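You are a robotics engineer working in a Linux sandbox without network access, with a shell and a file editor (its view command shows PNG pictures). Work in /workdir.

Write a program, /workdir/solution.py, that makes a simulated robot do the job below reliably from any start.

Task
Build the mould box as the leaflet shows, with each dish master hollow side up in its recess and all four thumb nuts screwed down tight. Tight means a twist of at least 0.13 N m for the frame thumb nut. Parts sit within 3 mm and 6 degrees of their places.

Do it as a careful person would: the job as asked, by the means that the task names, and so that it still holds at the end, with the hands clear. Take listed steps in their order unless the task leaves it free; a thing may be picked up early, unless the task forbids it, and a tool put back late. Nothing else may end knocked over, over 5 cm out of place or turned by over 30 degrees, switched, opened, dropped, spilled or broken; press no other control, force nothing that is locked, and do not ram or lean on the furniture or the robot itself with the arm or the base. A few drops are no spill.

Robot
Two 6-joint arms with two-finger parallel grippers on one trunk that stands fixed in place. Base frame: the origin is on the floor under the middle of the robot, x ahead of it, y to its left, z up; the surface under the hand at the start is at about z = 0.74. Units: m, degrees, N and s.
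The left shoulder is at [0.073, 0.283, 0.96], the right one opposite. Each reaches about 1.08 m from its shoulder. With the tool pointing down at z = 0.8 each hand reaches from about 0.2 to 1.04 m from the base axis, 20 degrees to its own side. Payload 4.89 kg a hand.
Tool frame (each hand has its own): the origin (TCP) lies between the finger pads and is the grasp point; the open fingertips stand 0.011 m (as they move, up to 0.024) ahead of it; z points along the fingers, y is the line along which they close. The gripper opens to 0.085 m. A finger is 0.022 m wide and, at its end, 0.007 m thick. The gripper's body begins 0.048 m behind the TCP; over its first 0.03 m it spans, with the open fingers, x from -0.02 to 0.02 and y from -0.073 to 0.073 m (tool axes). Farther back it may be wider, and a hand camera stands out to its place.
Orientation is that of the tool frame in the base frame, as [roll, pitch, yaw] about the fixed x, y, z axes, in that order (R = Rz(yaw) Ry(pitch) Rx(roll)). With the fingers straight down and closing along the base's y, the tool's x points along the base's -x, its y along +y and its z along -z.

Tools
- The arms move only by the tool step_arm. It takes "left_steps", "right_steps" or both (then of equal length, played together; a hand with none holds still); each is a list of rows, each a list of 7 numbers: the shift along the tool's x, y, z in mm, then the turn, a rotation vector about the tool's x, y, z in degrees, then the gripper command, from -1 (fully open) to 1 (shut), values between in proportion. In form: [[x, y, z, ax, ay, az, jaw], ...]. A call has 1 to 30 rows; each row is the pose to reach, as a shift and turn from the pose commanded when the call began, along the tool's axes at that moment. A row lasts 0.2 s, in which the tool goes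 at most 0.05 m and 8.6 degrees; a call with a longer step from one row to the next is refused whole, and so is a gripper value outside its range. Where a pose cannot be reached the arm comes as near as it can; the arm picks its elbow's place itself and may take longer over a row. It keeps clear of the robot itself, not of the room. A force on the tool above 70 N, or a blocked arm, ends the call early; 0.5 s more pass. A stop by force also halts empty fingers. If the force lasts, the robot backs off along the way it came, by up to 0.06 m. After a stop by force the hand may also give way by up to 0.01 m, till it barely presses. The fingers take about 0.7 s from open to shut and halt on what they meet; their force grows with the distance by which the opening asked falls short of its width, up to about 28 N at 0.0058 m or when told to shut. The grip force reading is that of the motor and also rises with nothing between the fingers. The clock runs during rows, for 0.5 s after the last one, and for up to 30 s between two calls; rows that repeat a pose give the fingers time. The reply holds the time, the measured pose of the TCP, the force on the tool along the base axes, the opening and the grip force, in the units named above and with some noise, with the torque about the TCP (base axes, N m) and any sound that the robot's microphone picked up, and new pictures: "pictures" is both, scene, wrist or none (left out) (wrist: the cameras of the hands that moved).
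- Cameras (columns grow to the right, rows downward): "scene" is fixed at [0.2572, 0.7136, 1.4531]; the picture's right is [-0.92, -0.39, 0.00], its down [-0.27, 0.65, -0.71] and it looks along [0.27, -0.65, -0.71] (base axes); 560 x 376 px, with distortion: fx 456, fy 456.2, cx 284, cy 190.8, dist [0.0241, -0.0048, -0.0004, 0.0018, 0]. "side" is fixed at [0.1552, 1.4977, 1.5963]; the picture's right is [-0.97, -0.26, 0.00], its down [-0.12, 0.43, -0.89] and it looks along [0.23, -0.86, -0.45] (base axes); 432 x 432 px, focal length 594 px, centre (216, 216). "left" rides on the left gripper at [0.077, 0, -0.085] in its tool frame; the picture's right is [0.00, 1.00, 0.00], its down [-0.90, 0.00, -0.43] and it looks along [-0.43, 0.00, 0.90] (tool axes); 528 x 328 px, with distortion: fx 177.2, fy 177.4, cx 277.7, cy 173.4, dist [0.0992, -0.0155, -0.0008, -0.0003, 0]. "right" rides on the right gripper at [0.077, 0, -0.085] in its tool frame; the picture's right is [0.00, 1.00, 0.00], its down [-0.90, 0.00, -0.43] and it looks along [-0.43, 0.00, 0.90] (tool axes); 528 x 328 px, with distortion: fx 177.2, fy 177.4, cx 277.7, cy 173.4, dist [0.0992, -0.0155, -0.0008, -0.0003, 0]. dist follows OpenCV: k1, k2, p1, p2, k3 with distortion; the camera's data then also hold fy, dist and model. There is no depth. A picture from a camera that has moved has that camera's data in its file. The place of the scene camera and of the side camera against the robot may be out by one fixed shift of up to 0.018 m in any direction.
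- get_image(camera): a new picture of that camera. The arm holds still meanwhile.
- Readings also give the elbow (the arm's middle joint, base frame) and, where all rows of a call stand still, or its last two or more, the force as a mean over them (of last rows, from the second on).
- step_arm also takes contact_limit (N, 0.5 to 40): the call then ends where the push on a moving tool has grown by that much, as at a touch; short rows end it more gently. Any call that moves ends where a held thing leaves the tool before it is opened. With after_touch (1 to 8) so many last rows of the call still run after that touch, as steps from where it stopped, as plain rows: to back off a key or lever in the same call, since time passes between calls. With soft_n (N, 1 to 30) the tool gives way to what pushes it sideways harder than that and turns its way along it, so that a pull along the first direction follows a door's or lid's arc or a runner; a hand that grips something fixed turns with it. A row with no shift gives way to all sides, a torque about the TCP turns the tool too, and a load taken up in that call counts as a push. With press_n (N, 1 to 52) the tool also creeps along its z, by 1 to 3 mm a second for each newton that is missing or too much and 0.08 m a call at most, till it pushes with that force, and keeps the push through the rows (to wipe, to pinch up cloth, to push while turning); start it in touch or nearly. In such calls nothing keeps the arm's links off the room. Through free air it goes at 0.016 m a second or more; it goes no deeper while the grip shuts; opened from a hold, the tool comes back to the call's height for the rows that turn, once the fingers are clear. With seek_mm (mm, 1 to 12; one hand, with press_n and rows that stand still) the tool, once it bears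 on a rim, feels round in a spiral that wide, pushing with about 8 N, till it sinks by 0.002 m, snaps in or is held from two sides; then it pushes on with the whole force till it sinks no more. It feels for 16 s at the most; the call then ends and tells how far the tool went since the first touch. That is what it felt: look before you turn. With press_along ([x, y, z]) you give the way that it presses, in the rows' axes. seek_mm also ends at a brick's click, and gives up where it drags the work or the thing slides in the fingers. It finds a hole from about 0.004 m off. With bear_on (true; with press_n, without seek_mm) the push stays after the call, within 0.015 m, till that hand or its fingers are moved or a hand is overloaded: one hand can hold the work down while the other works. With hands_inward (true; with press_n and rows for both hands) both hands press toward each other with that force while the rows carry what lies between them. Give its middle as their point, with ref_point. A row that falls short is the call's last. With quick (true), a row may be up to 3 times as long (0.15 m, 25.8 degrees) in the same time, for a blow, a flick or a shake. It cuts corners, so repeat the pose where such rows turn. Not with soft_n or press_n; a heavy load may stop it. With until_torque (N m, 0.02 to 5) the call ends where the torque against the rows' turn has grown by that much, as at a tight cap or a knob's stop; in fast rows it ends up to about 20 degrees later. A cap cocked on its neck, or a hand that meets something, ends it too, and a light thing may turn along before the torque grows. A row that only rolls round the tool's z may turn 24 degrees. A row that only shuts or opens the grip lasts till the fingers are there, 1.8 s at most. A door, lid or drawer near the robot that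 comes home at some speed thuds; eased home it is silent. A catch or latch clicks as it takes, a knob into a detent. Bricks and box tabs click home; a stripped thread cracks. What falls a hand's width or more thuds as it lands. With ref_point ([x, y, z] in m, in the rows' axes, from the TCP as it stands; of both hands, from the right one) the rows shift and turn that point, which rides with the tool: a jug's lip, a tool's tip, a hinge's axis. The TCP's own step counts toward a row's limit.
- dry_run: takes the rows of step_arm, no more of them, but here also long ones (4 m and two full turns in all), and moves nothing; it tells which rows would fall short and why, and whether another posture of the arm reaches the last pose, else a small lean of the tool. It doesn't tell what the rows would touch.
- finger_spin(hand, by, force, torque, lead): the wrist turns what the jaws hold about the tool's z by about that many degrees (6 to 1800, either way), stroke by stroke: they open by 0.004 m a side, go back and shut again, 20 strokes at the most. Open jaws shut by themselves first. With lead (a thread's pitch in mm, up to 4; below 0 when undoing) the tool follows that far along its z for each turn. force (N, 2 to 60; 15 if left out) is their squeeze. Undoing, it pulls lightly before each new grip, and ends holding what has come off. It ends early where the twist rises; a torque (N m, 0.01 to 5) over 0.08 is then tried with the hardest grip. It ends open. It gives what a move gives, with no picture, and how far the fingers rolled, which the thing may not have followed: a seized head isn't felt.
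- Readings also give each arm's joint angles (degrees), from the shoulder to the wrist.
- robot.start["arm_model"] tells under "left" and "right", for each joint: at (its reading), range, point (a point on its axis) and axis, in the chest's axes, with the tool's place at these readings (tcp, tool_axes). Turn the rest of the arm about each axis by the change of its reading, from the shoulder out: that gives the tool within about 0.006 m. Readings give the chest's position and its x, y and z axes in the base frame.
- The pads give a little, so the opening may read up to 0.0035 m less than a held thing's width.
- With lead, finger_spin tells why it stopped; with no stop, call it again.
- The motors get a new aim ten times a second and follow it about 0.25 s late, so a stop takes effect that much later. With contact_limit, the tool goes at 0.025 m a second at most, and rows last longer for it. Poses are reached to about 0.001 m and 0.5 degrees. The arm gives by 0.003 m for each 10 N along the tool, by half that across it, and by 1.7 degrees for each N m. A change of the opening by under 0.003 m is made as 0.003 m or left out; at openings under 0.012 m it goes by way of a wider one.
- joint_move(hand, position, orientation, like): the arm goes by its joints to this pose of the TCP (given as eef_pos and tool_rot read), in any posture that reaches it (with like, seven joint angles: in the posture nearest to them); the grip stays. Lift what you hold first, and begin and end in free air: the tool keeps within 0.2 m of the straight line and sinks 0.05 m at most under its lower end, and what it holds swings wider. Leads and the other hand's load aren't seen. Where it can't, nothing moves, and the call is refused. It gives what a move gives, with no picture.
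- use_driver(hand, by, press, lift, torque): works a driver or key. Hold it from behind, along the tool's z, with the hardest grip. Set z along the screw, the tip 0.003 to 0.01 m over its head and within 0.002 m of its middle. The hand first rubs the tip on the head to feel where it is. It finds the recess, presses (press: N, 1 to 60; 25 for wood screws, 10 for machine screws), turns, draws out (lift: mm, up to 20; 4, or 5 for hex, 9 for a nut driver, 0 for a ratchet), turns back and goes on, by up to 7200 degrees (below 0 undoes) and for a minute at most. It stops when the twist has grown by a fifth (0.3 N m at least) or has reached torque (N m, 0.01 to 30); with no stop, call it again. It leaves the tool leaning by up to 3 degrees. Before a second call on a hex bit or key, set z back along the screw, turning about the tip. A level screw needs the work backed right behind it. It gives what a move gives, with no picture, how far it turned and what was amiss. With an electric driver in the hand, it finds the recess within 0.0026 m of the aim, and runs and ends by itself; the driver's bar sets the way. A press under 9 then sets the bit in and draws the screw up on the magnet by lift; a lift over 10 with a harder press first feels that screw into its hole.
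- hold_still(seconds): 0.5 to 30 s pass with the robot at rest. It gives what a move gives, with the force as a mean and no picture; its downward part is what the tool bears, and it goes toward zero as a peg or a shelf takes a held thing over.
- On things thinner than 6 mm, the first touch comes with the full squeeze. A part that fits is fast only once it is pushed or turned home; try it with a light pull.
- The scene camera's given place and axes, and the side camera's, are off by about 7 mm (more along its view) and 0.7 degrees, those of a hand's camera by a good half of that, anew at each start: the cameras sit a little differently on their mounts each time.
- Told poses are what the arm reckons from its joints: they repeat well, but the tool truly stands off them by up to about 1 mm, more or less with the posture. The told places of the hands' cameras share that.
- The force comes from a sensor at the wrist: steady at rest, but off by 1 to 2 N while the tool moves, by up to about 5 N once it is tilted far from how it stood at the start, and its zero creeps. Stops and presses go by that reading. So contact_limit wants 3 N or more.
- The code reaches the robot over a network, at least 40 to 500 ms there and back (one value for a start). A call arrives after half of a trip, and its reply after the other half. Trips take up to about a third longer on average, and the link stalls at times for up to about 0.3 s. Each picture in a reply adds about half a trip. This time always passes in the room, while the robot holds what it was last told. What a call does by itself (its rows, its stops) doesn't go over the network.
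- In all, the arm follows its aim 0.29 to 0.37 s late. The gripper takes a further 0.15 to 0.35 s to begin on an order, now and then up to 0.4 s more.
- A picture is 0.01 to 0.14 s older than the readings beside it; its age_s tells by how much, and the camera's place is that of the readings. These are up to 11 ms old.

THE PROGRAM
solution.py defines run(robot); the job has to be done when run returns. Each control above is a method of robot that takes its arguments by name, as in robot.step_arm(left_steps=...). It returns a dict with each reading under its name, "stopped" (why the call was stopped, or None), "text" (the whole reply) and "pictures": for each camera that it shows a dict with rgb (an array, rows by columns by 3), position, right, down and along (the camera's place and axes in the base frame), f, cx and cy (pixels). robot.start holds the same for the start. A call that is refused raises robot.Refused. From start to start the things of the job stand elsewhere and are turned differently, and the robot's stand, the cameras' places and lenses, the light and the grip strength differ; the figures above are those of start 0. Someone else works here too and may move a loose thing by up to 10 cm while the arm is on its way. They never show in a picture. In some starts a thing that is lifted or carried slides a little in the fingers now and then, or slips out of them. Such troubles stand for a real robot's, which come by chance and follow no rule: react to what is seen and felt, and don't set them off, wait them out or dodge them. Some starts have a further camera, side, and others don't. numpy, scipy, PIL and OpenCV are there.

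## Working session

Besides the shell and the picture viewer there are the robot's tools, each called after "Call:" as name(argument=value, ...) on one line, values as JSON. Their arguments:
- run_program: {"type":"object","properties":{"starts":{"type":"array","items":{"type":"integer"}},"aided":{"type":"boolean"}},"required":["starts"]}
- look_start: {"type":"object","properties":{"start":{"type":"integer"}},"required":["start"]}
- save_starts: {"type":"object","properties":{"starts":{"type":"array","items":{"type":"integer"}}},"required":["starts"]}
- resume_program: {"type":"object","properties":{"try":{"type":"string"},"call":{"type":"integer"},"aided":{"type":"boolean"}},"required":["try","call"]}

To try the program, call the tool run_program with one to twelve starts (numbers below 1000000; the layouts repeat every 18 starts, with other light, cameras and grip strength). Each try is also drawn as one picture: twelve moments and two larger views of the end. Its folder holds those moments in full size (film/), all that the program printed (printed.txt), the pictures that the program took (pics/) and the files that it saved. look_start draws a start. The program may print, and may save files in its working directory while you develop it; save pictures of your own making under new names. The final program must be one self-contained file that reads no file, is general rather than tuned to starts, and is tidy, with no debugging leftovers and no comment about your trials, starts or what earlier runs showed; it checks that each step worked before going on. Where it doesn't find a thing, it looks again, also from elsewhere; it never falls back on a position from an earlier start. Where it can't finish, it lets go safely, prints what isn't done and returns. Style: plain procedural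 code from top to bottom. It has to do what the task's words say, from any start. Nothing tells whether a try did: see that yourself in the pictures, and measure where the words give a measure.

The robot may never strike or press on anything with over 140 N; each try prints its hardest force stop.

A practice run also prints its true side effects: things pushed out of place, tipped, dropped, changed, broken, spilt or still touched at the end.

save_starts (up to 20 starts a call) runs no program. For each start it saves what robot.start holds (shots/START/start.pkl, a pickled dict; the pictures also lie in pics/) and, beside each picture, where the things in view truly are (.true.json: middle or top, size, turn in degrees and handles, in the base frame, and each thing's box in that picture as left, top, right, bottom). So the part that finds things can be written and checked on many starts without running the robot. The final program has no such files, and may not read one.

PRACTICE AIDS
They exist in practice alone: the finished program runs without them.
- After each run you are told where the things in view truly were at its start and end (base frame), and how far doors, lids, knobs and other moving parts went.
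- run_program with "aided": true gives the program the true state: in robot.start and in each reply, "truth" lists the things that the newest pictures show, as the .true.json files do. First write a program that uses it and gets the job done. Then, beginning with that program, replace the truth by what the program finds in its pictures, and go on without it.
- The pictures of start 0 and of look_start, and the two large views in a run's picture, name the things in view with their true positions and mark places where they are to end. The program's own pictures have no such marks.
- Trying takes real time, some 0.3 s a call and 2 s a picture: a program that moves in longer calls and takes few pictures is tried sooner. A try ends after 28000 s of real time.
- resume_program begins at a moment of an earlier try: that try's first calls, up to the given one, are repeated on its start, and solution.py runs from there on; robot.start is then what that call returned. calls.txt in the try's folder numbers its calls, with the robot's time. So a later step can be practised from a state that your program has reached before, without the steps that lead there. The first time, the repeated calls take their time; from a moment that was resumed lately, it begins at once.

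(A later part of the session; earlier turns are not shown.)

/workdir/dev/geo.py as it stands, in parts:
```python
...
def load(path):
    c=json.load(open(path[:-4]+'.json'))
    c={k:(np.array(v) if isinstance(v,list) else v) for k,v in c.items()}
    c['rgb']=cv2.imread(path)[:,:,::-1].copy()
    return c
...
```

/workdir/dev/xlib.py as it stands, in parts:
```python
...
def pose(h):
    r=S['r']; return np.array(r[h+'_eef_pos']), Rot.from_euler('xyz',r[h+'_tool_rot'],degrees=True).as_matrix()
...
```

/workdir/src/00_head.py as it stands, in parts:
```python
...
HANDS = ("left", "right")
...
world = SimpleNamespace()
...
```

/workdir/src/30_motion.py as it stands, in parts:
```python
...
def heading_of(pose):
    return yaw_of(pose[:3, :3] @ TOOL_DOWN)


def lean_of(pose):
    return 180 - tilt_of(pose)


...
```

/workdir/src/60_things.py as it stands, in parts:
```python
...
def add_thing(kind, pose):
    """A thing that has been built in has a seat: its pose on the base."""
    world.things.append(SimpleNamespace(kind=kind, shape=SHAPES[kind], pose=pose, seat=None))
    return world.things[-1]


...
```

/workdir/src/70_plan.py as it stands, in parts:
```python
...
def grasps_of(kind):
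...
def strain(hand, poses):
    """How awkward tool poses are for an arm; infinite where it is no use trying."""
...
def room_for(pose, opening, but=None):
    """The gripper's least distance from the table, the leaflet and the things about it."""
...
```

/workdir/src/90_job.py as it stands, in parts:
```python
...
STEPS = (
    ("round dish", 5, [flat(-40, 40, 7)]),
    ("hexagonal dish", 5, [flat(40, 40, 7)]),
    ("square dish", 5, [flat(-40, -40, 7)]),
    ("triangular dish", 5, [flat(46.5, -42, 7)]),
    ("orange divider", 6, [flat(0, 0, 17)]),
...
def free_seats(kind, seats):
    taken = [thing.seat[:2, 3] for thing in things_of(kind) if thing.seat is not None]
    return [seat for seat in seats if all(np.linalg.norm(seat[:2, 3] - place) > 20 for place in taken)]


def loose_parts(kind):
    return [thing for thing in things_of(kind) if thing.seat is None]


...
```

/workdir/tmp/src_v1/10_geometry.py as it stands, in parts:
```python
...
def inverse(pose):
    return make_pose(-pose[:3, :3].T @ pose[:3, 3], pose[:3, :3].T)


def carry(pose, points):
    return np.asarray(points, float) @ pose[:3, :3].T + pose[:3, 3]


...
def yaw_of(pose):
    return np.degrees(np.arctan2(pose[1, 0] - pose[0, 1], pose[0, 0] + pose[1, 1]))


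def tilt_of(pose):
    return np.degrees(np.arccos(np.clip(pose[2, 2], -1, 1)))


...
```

```bash
cd /workdir && cat src/85_build.py src/90_job.py; cat dev/log.py dev/nospin.py dev/mkstate.py dev/off.py dev/bias.py dev/build.sh
```

```text
# ---------------------------------------------------------------- building in

SEARCH = at_height(np.r_[[[0, 0]], polygon(6, 1.2)], 0)
TIGHT = 0.2


def built_shape():
    """The base together with what has been built onto it."""
    parts = [(np.eye(4), world.base.shape)] + [(thing.seat, thing.shape) for thing in world.things if thing.seat is not None]
    return make_shape(np.vstack([moved_edges(seat, shape.edges) for seat, shape in parts]),
                      [planes for seat, shape in parts for planes in moved_solids(seat, shape.solids)], world.base.shape.corners, 1)


def measure_base(views, others=()):
    """The base's pose as these views show it."""
    loose = [planes for thing in neighbours(world.base.pose[:3, 3], 50) if thing.seat is None and thing.kind in SMALL_PARTS
             for planes in moved_solids(thing.pose, thing.shape.solids)]
    base, backing = fit(views, built_shape(), world.base.pose, (2, 2, 0.1, 0.03, 0.03, 0.3), (4, 3, 2, 1.5), loose + list(others))
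    note("base", base, backing)
    if backing < 0.4:
        world.base_lost = True
        raise Trouble("the base is not where it was")
    return base


def book_base(pose):
    world.base.pose, world.base_lost = pose, False
    for thing in world.things:
        if thing.seat is not None:
            thing.pose = pose @ thing.seat


def find_base_again():
    middle, shape = world.base.pose[:2, 3], built_shape()
    views = views_round_base("left", world.base.pose)[:3]
    found = find_flat(views, SHAPES["base"], BASE_TOP, (10, 10, 3, 1, 1, 3), (), middle - 130, middle + 130)[0]
    guesses = [world.base.pose] + [found @ flat(yaw=yaw) for yaw in (0, 90, 180, 270)]
    pose, backing = best_fit(views, shape, guesses, (5, 5, 3, 1, 1, 3))
    if backing > 0.4:
        book_base(pose)


def line_up(plan, seat):
    """Looks at the part and the base together. Gives the tool pose that puts the part on its seat."""
    view = measure_hold(plan)
    if plan.slid and plan.kind in PANELS:
        raise Trouble(f"the {plan.kind} has slid in the fingers")
    return measure_base([view], moved_solids(view.tool @ plan.held, plan.shape.solids, 1.5)) @ seat @ inverse(plan.held)


def hover_over(plan, seat, entry):
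    """Brings the part to just above the height at which it enters. Gives the tool pose that puts it on its seat."""
    travel(plan.hand, raised(world.base.pose @ seat @ inverse(plan.held), entry + 25))
    if not steer(plan.hand, raised(line_up(plan, seat), entry + 4), pace=5, rest=1, contact_limit=5):
        raise Trouble(f"the {plan.kind} meets something above its place")
    return line_up(plan, seat)


def slide_home(plan, goal):
    """Lowers the part, giving way to whatever pushes it sideways. Gives how far above its seat it stays."""
    hand, free = plan.hand, felt_by(plan.hand)
    for _ in range(7):
        steer(hand, raised(goal, -3), pace=3, contact_limit=5)
        move(hand, raised(world.aim[hand], -2.5))
        push = felt_by(hand) - free
        left, sideways = tool(hand)[2, 3] - goal[2, 3], np.linalg.norm(push[:2])
        note("insert", plan, left, push)
        shift = np.r_[push[:2] / max(5, sideways), 0] * (sideways > 1.2)
        goal = shifted(goal, shift)
        move(hand, shifted(world.aim[hand], shift + UP * np.clip(push[2] / 3.3, 0, 2.5)))
        if left < 1.8 or (push[2] > 3.5 and sideways < 1.2):
            break
    return left


def record_seated(plan, seat):
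    """Looks at the part that has just been let go, and books it as built in if it sits on its seat."""
    thing = add_thing(plan.kind, world.base.pose @ seat)
    move(plan.hand, opening=OPEN)
    views = [look(plan.hand)]
    views.append(side_view(plan.hand, thing, world.aim[plan.hand]))
    base = measure_base(views, moved_solids(thing.pose, plan.shape.solids, 1.5))
    guesses = [raised(base @ seat, height) for height in (0, 4, 8)]
    pose, backing = best_fit(views, plan.shape, guesses, (2, 2, 2, 2, 2, 3), (4, 3, 2, 1.5), screens_at(thing.pose[:3, 3], thing))
    off = difference(inverse(base) @ pose, seat)
    note("placed", plan, off, backing)
    if backing < 0.55 or np.linalg.norm(off[:3]) > 2.5 or np.linalg.norm(off[3:5]) > 4:
        thing.pose = pose
        raise Trouble(f"the {plan.kind} does not sit as it should")
    thing.seat = nudged(seat, off * (1, 1, 0, 0, 0, 1))
    book_base(nudged(world.base.pose, difference(base, world.base.pose) * (0.5, 0.5, 0, 0, 0, 0.5)))


def build_in(plan, seat, entry):
    hand = plan.hand
    goal = hover_over(plan, seat, entry)
    for shift in SEARCH:
        steer(hand, raised(shifted(goal, shift), entry + 3), pace=8)
        left = slide_home(plan, shifted(goal, shift))
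        if left < max(1.8, entry - 25):
            let_go(hand, plan.grasp.width + 8)
            return record_seated(plan, seat)
        move(hand, raised(world.aim[hand], max(entry - left, 0) + 4), pace=8, rest=1)
        goal = line_up(plan, seat)
    raise Trouble(f"the {plan.kind} does not go in")


def start_thread(plan, seat, entry):
    """Sets the nut on its stud and turns it till a light pull shows that the thread has taken. Gives its seated pose."""
    hand = plan.hand
    goal = hover_over(plan, seat, entry)
    for shift in SEARCH:
        free, goal = felt_by(hand), shifted(goal, shift)
        steer(hand, raised(goal, entry + 2), raised(goal, -1), pace=2, contact_limit=3)
        note("touch", plan, tool(hand)[2, 3] - goal[2, 3])
        start, nut = raised(world.aim[hand], -1), goal @ plan.held
        stud = make_pose(nut[:3, 3], world.base.pose[:3, :3])
        move(hand, *(stud @ flat(0, 0, -turn / 360, -turn) @ inverse(stud) @ start for turn in range(0, 89, 8)))
        note("turned", plan, tool(hand)[2, 3] - goal[2, 3])
        move(hand, raised(world.aim[hand], 3))
        pull = free[2] - felt_by(hand)[2]
        note("pull", plan, pull, tool(hand)[2, 3] - goal[2, 3])
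        if pull > 1.8:
            move(hand, raised(world.aim[hand], -pull / 3))
            return stud
        move(hand, raised(world.aim[hand], 4), raised(goal, entry + 4), rest=1)
        goal = line_up(plan, seat)
    raise Trouble("the nut does not take its thread")


def spin_down(hand, nut):
    """Turns a nut, stroke by stroke, with the camera on the robot's side. Gives the angle till it was tight, else 0."""
    tilt = spin(np.degrees(np.cross(UP, world.base.pose[:3, 2])))
    start, turned = backed(make_pose(nut[:3, 3], tilt @ pointing_down((0, 0, 0), 75)[:3, :3]), fingertip(22) - 2.5), 0
    move(hand, raised(world.aim[hand], 14), pace=8)
    move(hand, raised(start, 20))
    for _ in range(20):
        move(hand, start, pace=6, turn_pace=23)
        reply = command("finger_spin", hand=hand, by=150, force=15, torque=TIGHT, lead=1.0)
        world.aim[hand], world.opening[hand] = tool(hand), opening_of(hand)
        turned += reply["fingers rolled"]
        if reply["stopped"]:
            note("spun", SimpleNamespace(hand=hand), turned, difference(tool(hand), start)[:3])
            return turned if "twist" in reply["stopped"] else 0
    return 0


def screw_on(plan, seat, entry):
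    nut = start_thread(plan, seat, entry)
    del world.holding[plan.hand]
    move(plan.hand, opening=38)
    turned = spin_down(plan.hand, nut)
    let_go(plan.hand, 36)
    record_seated(plan, seat)
    if turned < 1000:
        raise Trouble("the nut does not run down")


# ---------------------------------------------------------------- the job

# The leaflet's steps: the part, how high above its seat it begins to enter, and its seats on the base.
STEPS = (
    ("round dish", 5, [flat(-40, 40, 7)]),
    ("hexagonal dish", 5, [flat(40, 40, 7)]),
    ("square dish", 5, [flat(-40, -40, 7)]),
    ("triangular dish", 5, [flat(46.5, -42, 7)]),
    ("orange divider", 6, [flat(0, 0, 17)]),
    ("teal divider", 40, [flat(0, 0, 17, 90)]),
    ("post", 68, [flat(STUD * x, STUD * y, 23) for x, y in CORNERS]),
    ("wall", 50, [flat(yaw=yaw) @ flat(0, STUD, 25) for yaw in (0, 90, 180, 270)]),
    ("frame", 14, [flat(0, 0, 54)]),
    ("nut", 6, [flat(STUD * x, STUD * y, 64) for x, y in CORNERS]),
)


def free_seats(kind, seats):
    taken = [thing.seat[:2, 3] for thing in things_of(kind) if thing.seat is not None]
    return [seat for seat in seats if all(np.linalg.norm(seat[:2, 3] - place) > 20 for place in taken)]


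def loose_parts(kind):
    return [thing for thing in things_of(kind) if thing.seat is None]


def fit_in(plan, entry):
    """Builds the held part in. A panel that will not go is gripped afresh; anything else is put aside to be taken anew."""
    seat = inverse(world.base.pose) @ plan.goal
    for tries_left in (3, 2, 1, 0):
        try:
            return (screw_on if plan.kind == "nut" else build_in)(plan, seat, entry)
        except Trouble as trouble:
            note("trouble", trouble)
            if not (world.holding and plan.kind in PANELS and tries_left):
                raise
        grip_afresh(plan)


def fetch_and_fit(kind, entry, seats):
    if not loose_parts(kind):
        search()
    if not loose_parts(kind):
        raise Trouble(f"no {kind} is found")
    thing = min(loose_parts(kind), key=lambda thing: thing.pose[0, 3] / 100 + tilt_of(thing.pose))
    plan = None if tilt_of(thing.pose) > 30 else pick_up(thing, [(world.base.pose @ seat, 0) for seat in seats], kind == "nut")
    if plan:
        note("plan", plan)
        fit_in(plan, entry)
    else:
        plan = pick_up(thing, resting_places(thing.shape, thing.pose))
        if not plan:
            raise Trouble(f"the {kind} cannot be gripped where it lies")
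        note("relay", plan)
        set_down(plan, plan.goal)


def tidy_up():
    """After a mishap: frees the hands, and looks for what has fallen."""
    for plan in list(world.holding.values()):
        try:
            put_aside(plan)
        except Trouble as trouble:
            note("trouble", trouble)
    if world.base_lost:
        find_base_again()
    if world.lost_at is not None:
        place, world.lost_at = world.lost_at, None
        look_about(min(HANDS, key=lambda hand: strain(hand, pointing_down(np.maximum(place, (NEAREST, -900, 0))))), place)


def steps_left():
    return [(kind, entry, free_seats(kind, seats)) for kind, entry, seats in STEPS if free_seats(kind, seats)]


def build():
    troubles = 0
    for _ in range(80):
        if not steps_left():
            return
        try:
            fetch_and_fit(*steps_left()[0])
        except Trouble as trouble:
            note("trouble", trouble)
            troubles += 1
            tidy_up()
            if troubles > 6:
                raise


def wake(robot):
    world.robot, world.now = robot, dict(robot.start)
    world.aim = {hand: tool(hand) for hand in HANDS}
    world.opening, world.doubt = dict.fromkeys(HANDS, OPEN), dict.fromkeys(HANDS, 8.0)
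    world.mount = {hand: told_mount(hand, robot.start["pictures"][hand]) for hand in HANDS}
    world.things, world.parked, world.holding = [], set(), {}
    world.mishaps, world.lost_at, world.base_lost = [], None, False


def run(robot):
    wake(robot)
    try:
        survey()
        build()
        print("The mould box is built.")
    except Trouble as trouble:
        print(f"Stopped: {trouble}.")
    for hand in HANDS:
        park(hand)


import pickle, time, traceback
np.set_printoptions(precision=1, suppress=True, linewidth=200)
LOG, OUT = [], open("notes.txt", "w")
CALLS = [0]
def say(*a): print("%5.0f #%d" % (world.now["t"], CALLS[0]), *[("%.2f" % x if isinstance(x, float) else x) for x in a], file=OUT, flush=True)
_look = look
def look(hand):
    v = _look(hand); CALLS[0] += 0; v.truth = world.now.get("truth"); v.t = world.now["t"]; v.mount = world.mount[hand]
    LOG.append(SimpleNamespace(**{**vars(v), "rgb": np.uint8(v.rgb), "hsv": None, "masks": {}})); return v
_command = command
def command(control, **a):
    r = _command(control, **a); CALLS[0] += 1
    if r.get("stopped") and "as much as was asked" not in r["stopped"]: say("   stop:", str(r["stopped"])[:200])
    for k in r:
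        if "sound" in k or "heard" in k or "reach" in k: say("   ", k, str(r[k])[:150])
    return r
_in_reach = in_reach
def in_reach(*a):
    CALLS[0] += 1; return _in_reach(*a)
STATES = {}
_fetch = fetch_and_fit
def snapshot():
    STATES[CALLS[0]] = (dict(world.mount), [(t.kind, t.pose, t.seat) for t in world.things], set(world.parked), dict(world.aim), dict(world.opening))
def fetch_and_fit(kind, *a):
    snapshot(); say("STEP", kind); return _fetch(kind, *a)
def note(what, plan, *a):
    if what == "trouble": return say("TROUBLE", plan)
    if what == "refit": return say("  refit", plan.kind, "view", len(LOG) - 1, a[0][:3, 3], "tilt %.0f" % tilt_of(a[0]), "moved", (a[0] - plan.pose)[:3, 3], a[1])
    if what == "base":
        LOG[-1].base = plan; return say("    base", difference(plan, world.base.pose), a[0])
    h = plan.hand
    if what in ("plan", "relay"):
        say(what, plan.kind, h, "cost %.0f" % plan.cost, "open", plan.opening, "width %.1f" % opening_of(h), "heading %.0f lean %.0f" % (heading_of(tool(h)), lean_of(tool(h))), "-> heading %.0f" % heading_of(plan.goal @ plan.grasp.pose), plan.goal[:3, 3])
    elif what == "gripped":
        LOG[-1].gripped, LOG[-1].held, LOG[-1].kind, LOG[-1].seeming = a[0], plan.held, plan.kind, plan.seeming
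        say("  gripped", len(LOG) - 1, difference(plan.held, a[0])[:3], "seeming", difference(plan.seeming, plan.held)[[0, 2, 4]], a[1])
    elif what == "hold":
        LOG[-1].gripped, LOG[-1].held, LOG[-1].kind, LOG[-1].seeming = plan.gripped, plan.held, plan.kind, plan.seeming
        say("  hold", len(LOG) - 1, difference(plan.held, plan.gripped)[:3], "SLID" if a[0] else "best", a[1][[0, 2, 4]], "gain", a[2], a[3])
    else:
        say(" ", what, *a, force_on(h), "w %.1f" % opening_of(h))
def dump(name="log.pkl"):
    pickle.dump((LOG, world.mount, [(t.kind, t.pose, t.seat) for t in world.things]), open(name, "wb")); pickle.dump(STATES, open("states.pkl", "wb"))
_run = run
def run(robot):
    try: _run(robot)
    except Exception: say(traceback.format_exc()); raise
    finally: dump()
def screw_on(plan, seat, entry):
    nut = start_thread(plan, seat, entry)
    let_go(plan.hand, 38); add_thing("nut", world.base.pose @ seat).seat = seat
# usage: mkstate.py RUN [call]  -> tmp/state.py : survey() is replaced by restoring that moment
import sys,pickle,base64,os
import numpy as np
if len(sys.argv)>2:
    M,TH,parked,aim,op=pickle.load(open(sys.argv[1]+'/states.pkl','rb'))[int(sys.argv[2])]
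else:
    L,M,TH=pickle.load(open(sys.argv[1]+'/log.pkl','rb')); parked=set()
s=base64.b64encode(pickle.dumps(({h:m.tolist() for h,m in M.items()},[(k,p.tolist(),None if s is None else s.tolist()) for k,p,s in TH],parked))).decode()
open('/workdir/tmp/state.py','w').write(f'''
def wake(robot):
    world.robot, world.now = robot, dict(robot.start)
    world.aim={{h:tool(h) for h in HANDS}}; world.opening={{h:min(OPEN,opening_of(h)) for h in HANDS}}; world.doubt=dict.fromkeys(HANDS,2.0)
    world.things, world.parked, world.holding, world.mishaps, world.lost_at = [], set(), {{}}, [], None
    world.base_lost=False; CALLS[0]={sys.argv[2] if len(sys.argv)>2 else 0}
def survey():
    import base64
    M,TH,world.parked=pickle.loads(base64.b64decode("{s}"))
    world.mount={{h:np.array(m) for h,m in M.items()}}
    for k,p,s in TH:
        t=add_thing(k,np.array(p)); t.seat=None if s is None else np.array(s)
        if k in("base","mat","rack"): setattr(world,k,t)
    if not things_of("block"):
        for x,y in CORNERS: add_thing("block", world.mat.pose @ flat(60+STUD*x,270+STUD*y,12))
''')
import glob,sys,pickle,time,os
sys.path.insert(0,'/workdir/dev')
from geo import save,mont
exec(''.join(open(f).read() for f in sorted(glob.glob('/workdir/src/*.py'))))
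np.set_printoptions(precision=1,suppress=True,linewidth=220)
STARTS=[1,2,3,5,6,8,9,11,15,16,17]
def dataset(s,cal=True):
    V,M=pickle.load(open(f'/workdir/runs/{"006" if s==17 else "007"}_start{s}/log.pkl','rb'))
    for v in V: v.rgb=np.float32(v.rgb); v.hsv=balanced(v.rgb); v.masks={}
    world.mount=dict(M); world.doubt={h:8.0 for h in HANDS}
    if cal: world.mount,world.base=pickle.load(open(f'/workdir/tmp/cal_{s}.pkl','rb')); world.doubt={h:2.0 for h in HANDS}
    T={}
    for v in V:
        for t in v.truth: T[t['name'],tuple(np.round(t['centre'],3))]=t
    return V,list(T.values())
def overlay(view,items,scale=3,margin=12,others=(),crop=True):
    im=cv2.resize(np.uint8(view.rgb),None,fx=scale,fy=scale,interpolation=cv2.INTER_CUBIC); al=[]
    for shape,pose in items:
        idx,px,ac,alone=visible_edges(view,shape,pose,others); q=(px+.5)*scale-.5; al.append(q)
        for (u,v),a in zip(q,alone): cv2.circle(im,(int(u*16),int(v*16)),11,(255,255,255) if a else (255,0,255),-1,cv2.LINE_AA,4)
    q=np.vstack(al) if al else []
    if crop and len(q):
        a=np.maximum(q.min(0)-margin*scale,0).astype(int); b=(q.max(0)+margin*scale).astype(int); im=im[a[1]:b[1],a[0]:b[0]]
    return im
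NAME={'round dish master':'round dish','hexagonal dish master':'hexagonal dish','square dish master':'square dish','triangular dish master':'triangular dish','grooved corner post':'post','wall panel':'wall','top frame':'frame','orange divider':'orange divider','teal divider':'teal divider','mould box base':'base'}
def wake(V):
    for v in V: v.rgb=np.float32(v.rgb); v.hsv=balanced(v.rgb); v.masks={}
    return V
def truth_of(V):
    T={}
    for v in V:
        for t in v.truth or []: T[t['name'],tuple(np.round(t['centre'],3))]=t
    return list(T.values())
exec(open('dev/off.py').read())
for run in sys.argv[1:]:
  V,world.mount,TH=pickle.load(open(run+'/log.pkl','rb')); last=None; print(run)
  for i,v in enumerate(V):
    if not hasattr(v,'held'): last=None; continue
    sh=SHAPES[v.kind]; mid=(sh.corners.max(0)+sh.corners.min(0))/2
    c=carry(v.tool@v.gripped,mid)
    T=[t for t in v.truth if NAME.get(t['name'])==v.kind]
    if not T: continue
    t=min(T,key=lambda t:np.linalg.norm(1000*np.array(t['centre'])-c))
    p=carry(inverse(v.tool),1000*np.array(t['centre']))
    if last is None: print(i,v.hand[0],v.kind[:6].ljust(6),'truth-gripped',p-carry(v.gripped,mid),'truth-held',p-carry(v.held,mid),'tilt',t['tilt'])
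    elif np.linalg.norm(p-last)>1.8: print(i,'   changed',p-last,'tilt',t['tilt'])
    last=p
#!/bin/bash
# usage: build.sh [extra files]  -> solution.py
cd /workdir; cat src/*.py "$@" > solution.py; python3 -m py_compile solution.py
```

View /workdir/start0/pics/000_scene.png

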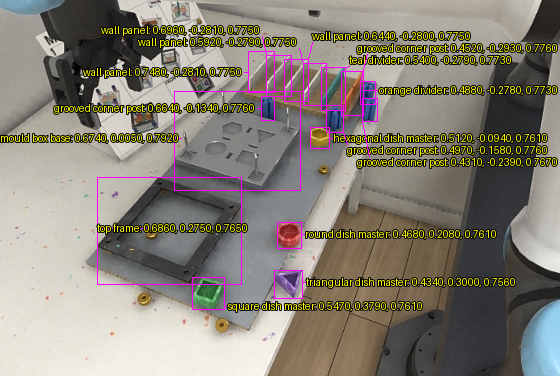

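```bash
cd /workdir && ls runs runs/015_start8 && grep -v "hold\|base \|insert" runs/015_start8/notes.txt | cut -c1-170 | sed -n 1,90p
```

```text
runs:
002_start17
003_start12
004_start4
005_start4
006_start17
007_start1
007_start11
007_start15
007_start16
007_start2
007_start3
007_start5
007_start6
007_start8
007_start9
008_start11
008_start17
008_start3
008_start6
008_start8
008_start9
009_start4
010_start4
011_start4
012_start0
012_start17
012_start3
012_start6
013_start6
014_start4
015_start0
015_start17
015_start6
015_start8

runs/015_start8:
calls.txt
film
film.png
log.pkl
notes.txt
pics
printed.txt
solution.py
states.pkl
   92 #51 STEP round dish
  123 #58   refit round dish view 25 [478.8 371.1 757.8] tilt 18 moved [ 0.8  0.8 -0.4] 0.83
  133 #64   gripped 26 [-0.   0.4  0. ] seeming [-0.5  0.6 -1.2] 0.78
  135 #65 plan round dish left cost 34 open 62 width 47.3 heading 37 lean 18 -> heading 11 [724.    6.9 777. ]
  164 #82   placed [ 0.2  0.4 -0.3  0.1 -0.5 -0.1] 0.88 [-0.3  0.5  0. ] w 85.3
  164 #82 STEP hexagonal dish
  178 #89   refit hexagonal dish view 32 [476.6 -24.  760.9] tilt 0 moved [0.5 0.3 0.2] 0.90
  187 #95   gripped 33 [0.1 0.1 0. ] seeming [-1.1  1.2 -1.4] 0.82
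  189 #96 plan hexagonal dish right cost 4 open 60 width 44.1 heading -6 lean 0 -> heading -4 [718.3 -72.9 777. ]
  217 #113   placed [-0.3 -0.1  0.4 -0.  -0.4  0.5] 0.83 [0.1 0.  0. ] w 85.3
  217 #113 STEP square dish
  231 #120   refit square dish view 39 [469.7 307.8 757.2] tilt 17 moved [ 0.5  1.1 -0.1] 0.81
  241 #126   gripped 40 [0.3 0.3 0. ] seeming [-0.7  0.8 -0.1] 0.82
  243 #127 plan square dish left cost 20 open 56 width 39.9 heading 1 lean 17 -> heading -4 [644.2  12.3 776.9]
  276 #148   placed [ 0.1 -0.1  0.1  0.  -1.3 -0.4] 0.85 [-0.6  0.8  0.2] w 85.3
  276 #148 STEP triangular dish
  288 #154   refit triangular dish view 46 [540.8 105.3 760.5] tilt 0 moved [0.3 1.  0.1] 0.87
  298 #160   gripped 47 [0.5 0.2 0. ] seeming [-0.8  0.5 -1.5] 0.77
  300 #161 plan triangular dish left cost 5 open 58 width 42.0 heading 21 lean 0 -> heading -4 [636.3 -73.8 776.9]
  327 #178   placed [ 0.5  0.  -0.5 -0.5 -1.4  0.3] 0.83 [-0.3  1.2  0. ] w 85.3
  327 #178 STEP orange divider
  340 #185   refit orange divider view 53 [ 478.9 -301.   772.2] tilt 0 moved [-0.9 -0.6  0. ] 0.91
  349 #191   gripped 54 [ 0.3  0.  -0. ] seeming [ 0.1 -1.5 -0.1] 0.93
  351 #192 plan orange divider right cost 15 open 22 width 6.1 heading 86 lean 0 -> heading 86 [681.2 -30.  786.9]
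  380 #209   placed [-0.1 -0.   1.2 -0.4  0.2  0.1] 0.92 [-0.1  0.3  0.1] w 84.8
  380 #209 STEP teal divider
  389 #215   refit teal divider view 60 [ 530.8 -304.8  772.2] tilt 0 moved [-1.  -0.6  0. ] 0.92
  397 #221   gripped 61 [0.2 0.  0. ] seeming [-0.2 -0.2 -0.5] 0.83
  399 #222 plan teal divider right cost 12 open 22 width 6.1 heading 86 lean 0 -> heading -4 [681.6 -30.3 786.9]
  430 #239   placed [-0.4  0.4  1.7  0.  -0.3  0.1] 0.92 [-0.5  0.3  0.6] w 84.8
  430 #239 STEP post
  441 #245   refit post view 67 [ 504.5 -189.6  775.9] tilt 0 moved [-0.3 -0.3  0. ] 0.90
  449 #251   gripped 68 [ 0.1  0.1 -0. ] seeming [ 0.4 -0.9 -0.7] 0.87
  451 #252 plan post right cost 3 open 42 width 26.0 heading -31 lean 0 -> heading -4 [603.1  60.4 792.8]
  483 #269   placed [ 0.   0.2  0.5 -0.3 -0.3 -0.1] 0.87 [0.  0.1 0.6] w 85.3
  483 #269 STEP post
  496 #275   refit post view 74 [ 554.3 -181.6  775.9] tilt 0 moved [ 0.2 -0.7 -0.3] 0.85
  505 #281   gripped 75 [ 0.1 -0.  -0. ] seeming [ 0.2 -0.5 -0.7] 0.86
  507 #282 plan post right cost 2 open 42 width 26.0 heading 23 lean 0 -> heading -4 [ 591.5 -109.1  792.8]
  543 #303   placed [ 0.3  0.2  0.6 -0.1 -0.3  0.5] 0.87 [0.3 0.4 0.7] w 85.3
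  543 #303 STEP post
  552 #309   refit post view 81 [ 701.  -190.8  775.9] tilt 0 moved [-0.4 -0.9  0.4] 0.88
  560 #315   gripped 82 [ 0.7  0.  -0. ] seeming [ 0.2 -0.6 -0.7] 0.86
  563 #316 plan post right cost 4 open 42 width 26.0 heading -41 lean 0 -> heading -4 [ 760.8 -120.7  793.1]
  595 #334   placed [ 0.1 -0.1  0.1 -0.2 -0.1  0.3] 0.85 [-0.1  0.2  0.5] w 84.8
  595 #334 STEP post
  608 #341   refit post view 88 [427.5 159.5 757.2] tilt 85 moved [-3.2  0.9  3.6] 0.71
  620 #348   gripped 89 [-0.9  0.2  0. ] seeming [-1.7  1.   3.4] 0.57
  622 #349 relay post left cost 106 open 42 width 26.0 heading -2 lean 55 -> heading 0 [532.6 163.  776. ]
  639 #356 STEP post
  650 #362   refit post view 92 [532.4 163.  775.7] tilt 0 moved [-0.3  0.  -0.3] 0.94
  658 #368   gripped 93 [-0.   0.3  0. ] seeming [ 0.3 -0.6 -0.9] 0.74
  660 #369 relay post left cost 3 open 42 width 26.0 heading 1 lean 0 -> heading 0 [505.1  64.8 776. ]
  675 #376 STEP post
  685 #382   refit post view 96 [505.4  64.6 775.7] tilt 0 moved [-0.1 -0.2 -0.3] 0.92
  693 #388   gripped 97 [ 0.3  0.3 -0. ] seeming [ 0.2 -0.6 -1.1] 0.75
  695 #389 relay post left cost 3 open 42 width 26.0 heading 0 lean 0 -> heading 0 [497.6 -34.9 776. ]
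  711 #396 STEP post
  720 #402   refit post view 100 [497.8 -35.  775.7] tilt 0 moved [ 0.  -0.  -0.3] 0.90
  729 #408   gripped 101 [-0.5  0.4 -0. ] seeming [ 0.2 -0.2 -0.5] 0.75
  731 #409 relay post left cost 3 open 42 width 26.0 heading 0 lean 0 -> heading 0 [ 490.  -134.6  776. ]
  747 #416 STEP post
  756 #422   refit post view 104 [ 490.1 -135.2  775.6] tilt 0 moved [-0.4 -0.1 -0.4] 0.89
  765 #428   gripped 105 [0.2 0.3 0. ] seeming [ 0.  -0.2 -0.8] 0.73
  767 #429 relay post left cost 3 open 42 width 26.0 heading -1 lean 0 -> heading 0 [497.6 -34.9 776. ]
  783 #436 STEP post
  792 #442   refit post view 108 [497.4 -35.2 775.7] tilt 0 moved [-0.3  0.2 -0.3] 0.92
  801 #448   gripped 109 [-0.   0.4  0. ] seeming [ 0.  -0.4 -0.9] 0.72
  803 #449 relay post left cost 3 open 42 width 26.0 heading 1 lean 0 -> heading 0 [ 490.  -134.6  776. ]
  818 #456 STEP post
  828 #462   refit post view 112 [ 489.5 -135.1  775.6] tilt 0 moved [-0.3 -0.2 -0.4] 0.90
  837 #468   gripped 113 [-0.1  0.4  0. ] seeming [ 0.  -0.2 -0.9] 0.73
  840 #469 relay post left cost 3 open 42 width 26.0 heading 0 lean 0 -> heading 0 [497.6 -34.9 776. ]
  855 #476 STEP post
  865 #482   refit post view 116 [497.  -35.2 775.8] tilt 0 moved [-0.5 -0.2 -0.2] 0.91
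  873 #488   gripped 117 [-0.3  0.4  0. ] seeming [ 0.2 -0.3 -0.7] 0.73
  875 #489 relay post left cost 3 open 42 width 26.0 heading -0 lean 0 -> heading 0 [ 490.  -134.6  776. ]
  891 #496 STEP post
  900 #502   refit post view 120 [ 489.9 -134.4  775.7] tilt 0 moved [-0.4 -0.  -0.3] 0.92
  909 #508   gripped 121 [-0.2  0.3  0. ] seeming [ 0.1 -0.5 -1.1] 0.76
  911 #509 relay post left cost 3 open 42 width 26.0 heading -0 lean 0 -> heading 0 [497.6 -34.9 776. ]
  927 #516 STEP post
  936 #522   refit post view 124 [497.5 -34.8 775.9] tilt 0 moved [-0.2 -0.3 -0.1] 0.92
  946 #528   gripped 125 [-0.   0.3 -0. ] seeming [ 0.2 -0.3 -0.9] 0.79
  948 #529 relay post left cost 3 open 42 width 26.0 heading 0 lean 0 -> heading 0 [505.1  64.8 776. ]
  963 #536 STEP post
  972 #542   refit post view 128 [505.3  64.8 775.8] tilt 0 moved [-0.   0.2 -0.2] 0.92
  982 #548   gripped 129 [-0.1  0.3 -0. ] seeming [ 0.2 -0.3 -1. ] 0.77
  984 #549 relay post left cost 3 open 42 width 26.0 heading 0 lean 0 -> heading 0 [497.6 -34.9 776. ]
  999 #556 STEP post
```

```bash
cd /workdir && cat > tmp/p8.py <<'EOF'
exec(open('dev/off.py').read())
def note(*a): pass
S=pickle.load(open('runs/015_start8/states.pkl','rb'))
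print(sorted(S)[:14])
M,TH,parked,aim,op=S[356]
world.mount=M; world.things=[]; world.parked=parked; world.mishaps=[]; world.holding={}
for k,p,s in TH:
    t=add_thing(k,p); t.seat=s
    if k in('base','mat','rack'): setattr(world,k,t)
    print(k,p[:3,3],'yaw %.0f tilt %.0f'%(yaw_of(p),tilt_of(p)),s is not None)
thing=loose_parts('post')[0]
seat=free_seats('post',STEPS[6][2])[0]
goal=world.base.pose@seat
print(goal[:3,3], carry(inverse(world.mat.pose),goal[:3,3]))
for g in grasps_of('post'):
    place=goal@g.pose
    if lean_of(place)<20:
        print('head %.0f lean %.0f'%(heading_of(place),lean_of(place)),place[:3,3],[ '%.0f'%strain(h,place) for h in HANDS],['%.1f'%room_for(place,g.width+s,thing) for s in (0,8)])
EOF
python3 tmp/p8.py
```

```text
[51, 82, 113, 148, 178, 209, 239, 269, 303, 334, 356, 376, 396, 416]
mat [628.7 -24.8 748.4] yaw -4 tilt 0 False
base [681.6 -30.3 769.9] yaw -94 tilt 0 False
frame [707.5 239.7 765.7] yaw -4 tilt 0 False
block [798.1 318.8 761.6] yaw -4 tilt 0 False
block [628.5 330.2 761.6] yaw -4 tilt 0 False
block [617.  160.6 761.8] yaw -4 tilt 0 False
block [786.6 149.2 761.8] yaw -4 tilt 0 False
rack [ 607.2 -308.9  761.4] yaw -4 tilt 0 False
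wall [ 582.9 -309.2  774.7] yaw 86 tilt 0 False
wall [ 634.5 -312.   774.7] yaw 86 tilt 0 False
wall [ 686.4 -316.2  774.5] yaw 86 tilt 0 False
wall [ 738.3 -320.1  774.4] yaw 86 tilt 0 False
nut [749.6 375.4 749.8] yaw -7 tilt 30 False
nut [647.3 380.9 751.5] yaw 112 tilt 51 False
nut [564.  264.7 755.2] yaw -3 tilt 0 False
nut [599.2 374.3 755. ] yaw -3 tilt 0 False
round dish [724.6   6.6 777. ] yaw -34 tilt 0 True
hexagonal dish [718.6 -72.7 777. ] yaw 27 tilt 0 True
square dish [644.3  12.3 776.9] yaw -4 tilt 0 True
triangular dish [636.4 -74.3 776.9] yaw 146 tilt 0 True
orange divider [681.5 -30.2 786.9] yaw 86 tilt 0 True
teal divider [682.  -30.  786.9] yaw -4 tilt 0 True
post [602.9  60.4 792.8] yaw 176 tilt 0 True
post [ 591.  -109.5  792.8] yaw -3 tilt 0 True
post [ 760.3 -121.2  793.1] yaw -4 tilt 0 True
post [532.7 162.9 776. ] yaw -112 tilt 180 False
[772.3  48.5 793.1] [137.6  83.9  44.8]
head -4 lean 15 [776.   48.3 819.3] ['40', 'inf'] ['10.1', '13.1']
head -4 lean 0 [772.2  48.5 820.9] ['11', '23'] ['10.1', '12.6']
head -4 lean 15 [768.4  48.8 819.3] ['15', '27'] ['10.1', '14.1']
head -4 lean 15 [778.1  48.1 827.1] ['40', 'inf'] ['10.1', '14.1']
head -4 lean 0 [772.2  48.5 828.9] ['11', '23'] ['10.1', '14.1']
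head -4 lean 15 [766.3  49.  827.1] ['15', '26'] ['10.1', '14.1']
head -4 lean 15 [776.1  48.3 795.3] ['40', 'inf'] ['-0.2', '0.2']
head -4 lean 0 [772.3  48.5 796.9] ['11', '23'] ['3.0', '3.7']
head -4 lean 15 [768.5  48.8 795.3] ['15', '27'] ['-0.2', '0.2']
head -4 lean 15 [778.1  48.1 803.1] ['40', 'inf'] ['6.0', '6.6']
head -4 lean 0 [772.3  48.5 804.9] ['11', '23'] ['9.7', '11.7']
head -4 lean 15 [766.4  48.9 803.1] ['15', '26'] ['6.0', '6.6']
head 86 lean 15 [772.5  52.4 819.3] ['26', '53'] ['10.1', '13.2']
head 86 lean 0 [772.2  48.5 820.9] ['17', '29'] ['10.1', '12.7']
head 86 lean 15 [772.   44.7 819.3] ['38', '35'] ['10.1', '13.6']
head 86 lean 15 [772.6  54.4 827.1] ['26', '54'] ['9.6', '12.6']
head 86 lean 0 [772.2  48.5 828.9] ['17', '29'] ['10.1', '14.1']
head 86 lean 15 [771.8  42.7 827.1] ['38', '35'] ['9.6', '12.6']
head 86 lean 15 [772.5  52.4 795.3] ['26', '53'] ['-0.2', '0.2']
head 86 lean 0 [772.3  48.5 796.9] ['17', '29'] ['3.0', '3.7']
head 86 lean 15 [772.   44.7 795.3] ['38', '35'] ['-0.2', '0.2']
head 86 lean 15 [772.7  54.4 803.1] ['26', '54'] ['6.0', '6.6']
head 86 lean 0 [772.3  48.5 804.9] ['17', '29'] ['9.7', '11.7']
head 86 lean 15 [771.8  42.7 803.1] ['38', '35'] ['6.0', '6.6']
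head 176 lean 15 [768.4  48.8 819.3] ['inf', 'inf'] ['10.1', '14.1']
head 176 lean 0 [772.2  48.5 820.9] ['inf', 'inf'] ['10.1', '12.6']
head 176 lean 15 [776.   48.3 819.3] ['inf', 'inf'] ['5.6', '5.6']
head 176 lean 15 [766.3  49.  827.1] ['inf', 'inf'] ['10.1', '14.1']
head 176 lean 0 [772.2  48.5 828.9] ['inf', 'inf'] ['10.1', '14.1']
head 176 lean 15 [778.1  48.1 827.1] ['inf', 'inf'] ['5.3', '5.3']
head 176 lean 15 [768.5  48.8 795.3] ['inf', 'inf'] ['-0.2', '0.2']
head 176 lean 0 [772.3  48.5 796.9] ['inf', 'inf'] ['3.0', '3.7']
head 176 lean 15 [776.1  48.3 795.3] ['inf', 'inf'] ['-0.2', '0.1']
head 176 lean 15 [766.4  48.9 803.1] ['inf', 'inf'] ['6.0', '6.6']
head 176 lean 0 [772.3  48.5 804.9] ['inf', 'inf'] ['9.7', '11.7']
head 176 lean 15 [778.1  48.1 803.1] ['inf', 'inf'] ['-0.2', '-0.2']
head -94 lean 15 [772.   44.7 819.3] ['39', '35'] ['10.1', '13.6']
head -94 lean 0 [772.2  48.5 820.9] ['17', '29'] ['10.1', '12.7']
head -94 lean 15 [772.5  52.4 819.3] ['26', '54'] ['10.1', '13.2']
head -94 lean 15 [771.8  42.7 827.1] ['39', '35'] ['9.6', '12.6']
head -94 lean 0 [772.2  48.5 828.9] ['17', '29'] ['10.1', '14.1']
head -94 lean 15 [772.6  54.4 827.1] ['26', '54'] ['9.6', '12.6']
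head -94 lean 15 [772.   44.7 795.3] ['39', '35'] ['-0.2', '0.2']
head -94 lean 0 [772.3  48.5 796.9] ['17', '29'] ['3.0', '3.7']
head -94 lean 15 [772.5  52.4 795.3] ['26', '54'] ['-0.2', '0.2']
head -94 lean 15 [771.8  42.7 803.1] ['39', '35'] ['6.0', '6.6']
head -94 lean 0 [772.3  48.5 804.9] ['17', '29'] ['9.7', '11.7']
head -94 lean 15 [772.7  54.4 803.1] ['26', '54'] ['6.0', '6.6']
```

```bash
cd /workdir && grep -n "TROUBLE\|SLID\|stop:\|sound\|heard" runs/015_start0/notes.txt | cut -c1-200; echo; grep -B6 -A8 "slipped" runs/015_start0/notes.txt | cut -c1-200; cat runs/015_start0/printed.txt | head -20; python3 dev/bias.py runs/015_start0 runs/015_start17 | grep "changed\|runs"
```

```text
50:  286 #194   hold 55 [-0. -0. -0.] SLID [-0.4  2.6  2.3] gain 0.18 0.93
51:  286 #194 TROUBLE the orange divider has slid in the fingers
86:  425 #293    stop: stopped in row 7 (right hand): the held thing left the tool; the commanded pose is now the measured one
87:  425 #293     heard thud
88:  425 #293 TROUBLE the post has slipped out of the fingers
89:  425 #293 TROUBLE the post has slipped out of the fingers
94:  450 #314   hold 84 [ 0.1 -0.   0. ] SLID [ 0.2 11.5  3.1] gain 0.44 0.91
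128:  589 #412   hold 105 [ 0.3  0.  -0. ] SLID [  0.1   7.4 -10. ] gain 0.31 0.84
129:  589 #412 TROUBLE the wall has slid in the fingers
131:  606 #421   hold 107 [ 0.1  0.  -0. ] SLID [  0.2   4.1 -12.4] gain 0.39 0.84
132:  606 #421 TROUBLE the wall has slid in the fingers
147:  669 #462   hold 117 [-0.1 -0.  -0. ] SLID [-0.   2.3  3.5] gain 0.22 0.84
148:  669 #462 TROUBLE the wall has slid in the fingers
150:  685 #471   hold 119 [-0.5 -0.  -0. ] SLID [4.4 6.5 7.6] gain 0.27 0.87
151:  685 #471 TROUBLE the wall has slid in the fingers
155:  703 #482   hold 122 [-0.4 -0.  -0. ] SLID [3.8 5.7 6.3] gain 0.33 0.88
156:  703 #482 TROUBLE the wall has slid in the fingers
169:  762 #521   hold 131 [-0.  0.  0.] SLID [0.7 2.9 3.9] gain 0.38 0.89
170:  762 #521 TROUBLE the wall has slid in the fingers
172:  778 #530   hold 133 [ 0.2  0.  -0. ] SLID [0.5 0.3 2.4] gain 0.34 0.91
173:  778 #530 TROUBLE the wall has slid in the fingers
186:  836 #569   hold 142 [-0.  0.  0.] SLID [0.9 0.6 2.4] gain 0.26 0.80
187:  836 #569 TROUBLE the wall has slid in the fingers

  408 #279 STEP post
  415 #285   refit post view 76 [ 452.  -293.9  776.2] tilt 0 moved [-0.8 -0.2  0.3] 0.86
  422 #291   gripped 77 [-0.9 -0.  -0. ] seeming [ 0.  -0.2 -0.5] 0.84
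  423 #292 plan post right cost 0 open 42 width 25.9 heading -1 lean 0 -> heading -1 [589.  -79.2 792.9]
  425 #293    stop: stopped in row 7 (right hand): the held thing left the tool; the commanded pose is now the measured one
  425 #293     heard thud
  425 #293 TROUBLE the post has slipped out of the fingers
  425 #293 TROUBLE the post has slipped out of the fingers
  433 #299 STEP post
  439 #305   refit post view 82 [ 451.4 -293.7  776.1] tilt 0 moved [-0.2 -0.4  0.1] 0.87
  446 #311   gripped 83 [-0.4  0.  -0. ] seeming [ 0.1 -0.3 -0.5] 0.82
  447 #312 plan post right cost 0 open 42 width 25.9 heading -0 lean 0 -> heading -1 [589.  -79.2 792.9]
  450 #314   hold 84 [ 0.1 -0.   0. ] SLID [ 0.2 11.5  3.1] gain 0.44 0.91
  450 #314     base [ 0.   0.5  0.  -0.   0.  -0.2] 0.81
  452 #316   hold 85 [0.1 0.  0. ] best [-0.2  0.3 -0. ] gain 0.00 0.91
  452 #316     base [ 0.2  0.   0.1 -0.   0.  -0.2] 0.84
The mould box is built.
runs/015_start0
56    changed [ 0.3  0.2 -1.8] tilt 0
84    changed [ 0.6 -0.4 11.9] tilt 4
106    changed [-2.  -0.5 -1.9] tilt 0
107    changed [2.1 0.1 0.3] tilt 0
118    changed [ 0.5 -0.6 -2.5] tilt 0
131    changed [ 1.8 -0.1  3.7] tilt 4
132    changed [-1.8 -0.7 -5.6] tilt 0
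133    changed [2.4 1.  2.9] tilt 3
134    changed [-2.  -0.7 -2.6] tilt 0
142    changed [1.  0.8 1.6] tilt 2
143    changed [ 0.5 -0.4 -3. ] tilt 0
runs/015_start17
61    changed [-1.1  0.4 -2. ] tilt 0
```

```bash
cd /workdir && awk '/STEP teal/{f=1} f' runs/015_start17/notes.txt | grep -v "    base" | cut -c1-150 | awk '/STEP post/{p=1} /STEP wall/{p=0} !p' | head -120
```

```text
  468 #248 STEP teal divider
  479 #254   refit teal divider view 69 [ 344.2 -215.6  772.8] tilt 0 moved [1.4 1.3 0. ] 0.84
  488 #260   gripped 70 [-0.2  0.3 -0. ] seeming [-0.2 -0.6  0.1] 0.86
  490 #261 plan teal divider left cost 24 open 22 width 6.0 heading -90 lean 0 -> heading 86 [518.8 104.4 784.1]
  498 #264   hold 71 [ 0.1  0.1 -0. ] best [0.2 0.4 0.1] gain 0.03 0.86
  501 #266   hold 72 [-0.   0.1 -0. ] best [ 0.2  0.9 -0.7] gain 0.02 0.86
  512 #271   insert 0.50 [-0.7  0.3  5.2] [0.2 0.4 5.7] w 6.0
  527 #279   placed [ 0.2 -0.2  3.4 -0.4 -0.2  0.2] 0.91 [ 0.7 -0.2  0.5] w 85.3
  527 #279 TROUBLE the teal divider does not sit as it should
  527 #279 TROUBLE the teal divider does not sit as it should
  527 #279 STEP teal divider
  536 #285   refit teal divider view 76 [519.  104.7 787.4] tilt 2 moved [ 0.1  0.1 -0.1] 0.91
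  546 #291   gripped 77 [-0.4  0.5  0. ] seeming [ 0.   0.  -1.2] 0.86
  548 #292 plan teal divider left cost 25 open 22 width 6.0 heading 86 lean 3 -> heading 86 [518.8 104.4 784.1]
  551 #294   hold 78 [ 0.  -0.1  0. ] best [0.3 1.  0.5] gain 0.02 0.86
  554 #296   hold 79 [-0.  -0.1  0. ] best [0.2 0.6 0.7] gain 0.02 0.86
  565 #301   insert 3.01 [-0.8  0.2  5.9] [-0.3  0.1  6. ] w 6.0
  579 #309   placed [ 0.3  0.3  2.3 -0.5 -0.4  0.2] 0.93 [1.1 0.3 0.6] w 84.8
  839 #457 STEP wall
  850 #463   refit wall view 111 [ 395.9 -215.3  774.6] tilt 0 moved [ 0.8  1.2 -0. ] 0.88
  859 #469   gripped 112 [-0.1  0.3 -0. ] seeming [-0.  -0.7  1.1] 0.85
  862 #470 plan wall left cost 14 open 22 width 6.0 heading -90 lean 0 -> heading -4 [512.7  19.3 792.4]
  866 #472   hold 113 [-0.   0.1 -0. ] best [3.7 8.3 7.1] gain 0.03 0.78
  870 #474   hold 114 [ 0.   0.1 -0. ] best [0.3 0.8 0.5] gain 0.01 0.79
  878 #479   insert 45.97 [-0.3 -0.1  0.9] [0.7 0.1 1.4] w 6.0
  884 #483   insert 32.57 [ 0.5 -0.2  1.8] [1.5 0.  2.3] w 6.0
  891 #487   insert 15.57 [-0.1 -0.6  3.4] [ 0.9 -0.4  3.9] w 6.0
  896 #491   insert 14.57 [-0.8  0.2  5.3] [0.2 0.4 5.8] w 6.0
  910 #499   placed [ 2.1 -0.8 -0.1 -2.7  0.2  0.6] 0.55 [0.5 0.5 0.6] w 84.8
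  910 #499 TROUBLE the wall does not sit as it should
  910 #499 TROUBLE the wall does not sit as it should
  910 #499 STEP wall
  923 #505   refit wall view 118 [ 447.5 -215.   774.1] tilt 0 moved [0.4 1.1 0. ] 0.91
  931 #511   gripped 119 [-0.   0.4 -0. ] seeming [0.4 0.6 1.9] 0.85
  933 #512 plan wall left cost 14 open 22 width 6.0 heading 91 lean 0 -> heading -4 [525.8 188.8 791.8]
  938 #514   hold 120 [-0.1  0.  -0. ] SLID [ 0.4 -0.8  1.9] gain 0.24 0.84
  938 #514 TROUBLE the wall has slid in the fingers
  952 #520   gripped 121 [-0.5  0.3 -0. ] seeming [ 0.1 -1.   2.5] 0.84
  960 #523   hold 122 [ 0.   0.1 -0. ] best [ 0.  -0.3  0.4] gain 0.00 0.84
  963 #525   hold 123 [ 0.   0.1 -0. ] best [-0.1 -0.6 -0.2] gain 0.02 0.84
  975 #530   insert -2.24 [-0.2 -0.3  5.2] [-0.1 -0.2  4.9] w 6.0
  988 #538   placed [-0.5  0.  -0.1  0.  -0.1 -0. ] 0.88 [0.5 0.1 0.1] w 85.3
  988 #538 STEP wall
  998 #544   refit wall view 127 [ 499.5 -214.2  774.6] tilt 0 moved [ 0.4  1.5 -0. ] 0.86
 1006 #550   gripped 128 [0.1 0.3 0. ] seeming [0.  0.3 0.5] 0.85
 1008 #551 plan wall left cost 22 open 22 width 6.0 heading -90 lean 0 -> heading 86 [604.   97.3 788.7]
 1016 #554   hold 129 [-0.4  0.1 -0. ] best [-0.5 -0.7 -0.7] gain 0.18 0.87
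 1020 #556   hold 130 [-0.1  0.2  0. ] best [-2.3  7.8 -8.1] gain 0.12 0.85
 1031 #561   insert 0.16 [0.2 0.9 4.2] [0.9 0.8 4.5] w 6.0
 1045 #569   placed [ 0.6  0.   0.7  0.7  0.5 -0.1] 0.90 [0.3 0.2 0.4] w 85.3
 1045 #569 STEP wall
 1059 #576   refit wall view 134 [ 551.  -213.5  774.9] tilt 0 moved [0.2 0.8 0. ] 0.87
 1068 #582   gripped 135 [-0.4 -0.6  0. ] seeming [0.1 0.2 0.2] 0.85
 1070 #583 plan wall right cost 22 open 22 width 6.0 heading -89 lean 0 -> heading 86 [434.6 110.7 795.4]
 1078 #586   hold 136 [-0. -0.  0.] best [1.  3.1 2. ] gain 0.00 0.79
 1081 #588   hold 137 [-0. -0.  0.] best [ 0.1  1.  -1.1] gain 0.01 0.70
 1089 #593   insert 50.81 [-0.4 -0.5  4.5] [ 1.  -0.1  4. ] w 6.0
 1092 #596   hold 138 [-0. -0.  0.] best [1.  3.2 1.9] gain 0.00 0.81
 1104 #601   insert 0.59 [ 0.6 -0.9  4.9] [ 1.3 -0.9  4.7] w 6.0
 1117 #609   placed [-0.1  0.5 -0.  -0.1  0.1  0.1] 0.90 [ 1.3  0.7 -0.6] w 85.3
 1117 #609 STEP wall
 1127 #615   refit wall view 142 [508.   19.  792.5] tilt 3 moved [-2.6 -1.7 -0.1] 0.35
 1138 #621 TROUBLE the wall is not where it was
 1138 #621 STEP wall
 1227 #671 TROUBLE no wall is found
 1227 #671 STEP wall
 1317 #721 TROUBLE no wall is found
 1317 #721 STEP wall
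 1406 #771 TROUBLE no wall is found
 1406 #771 STEP wall
 1496 #821 TROUBLE no wall is found
```

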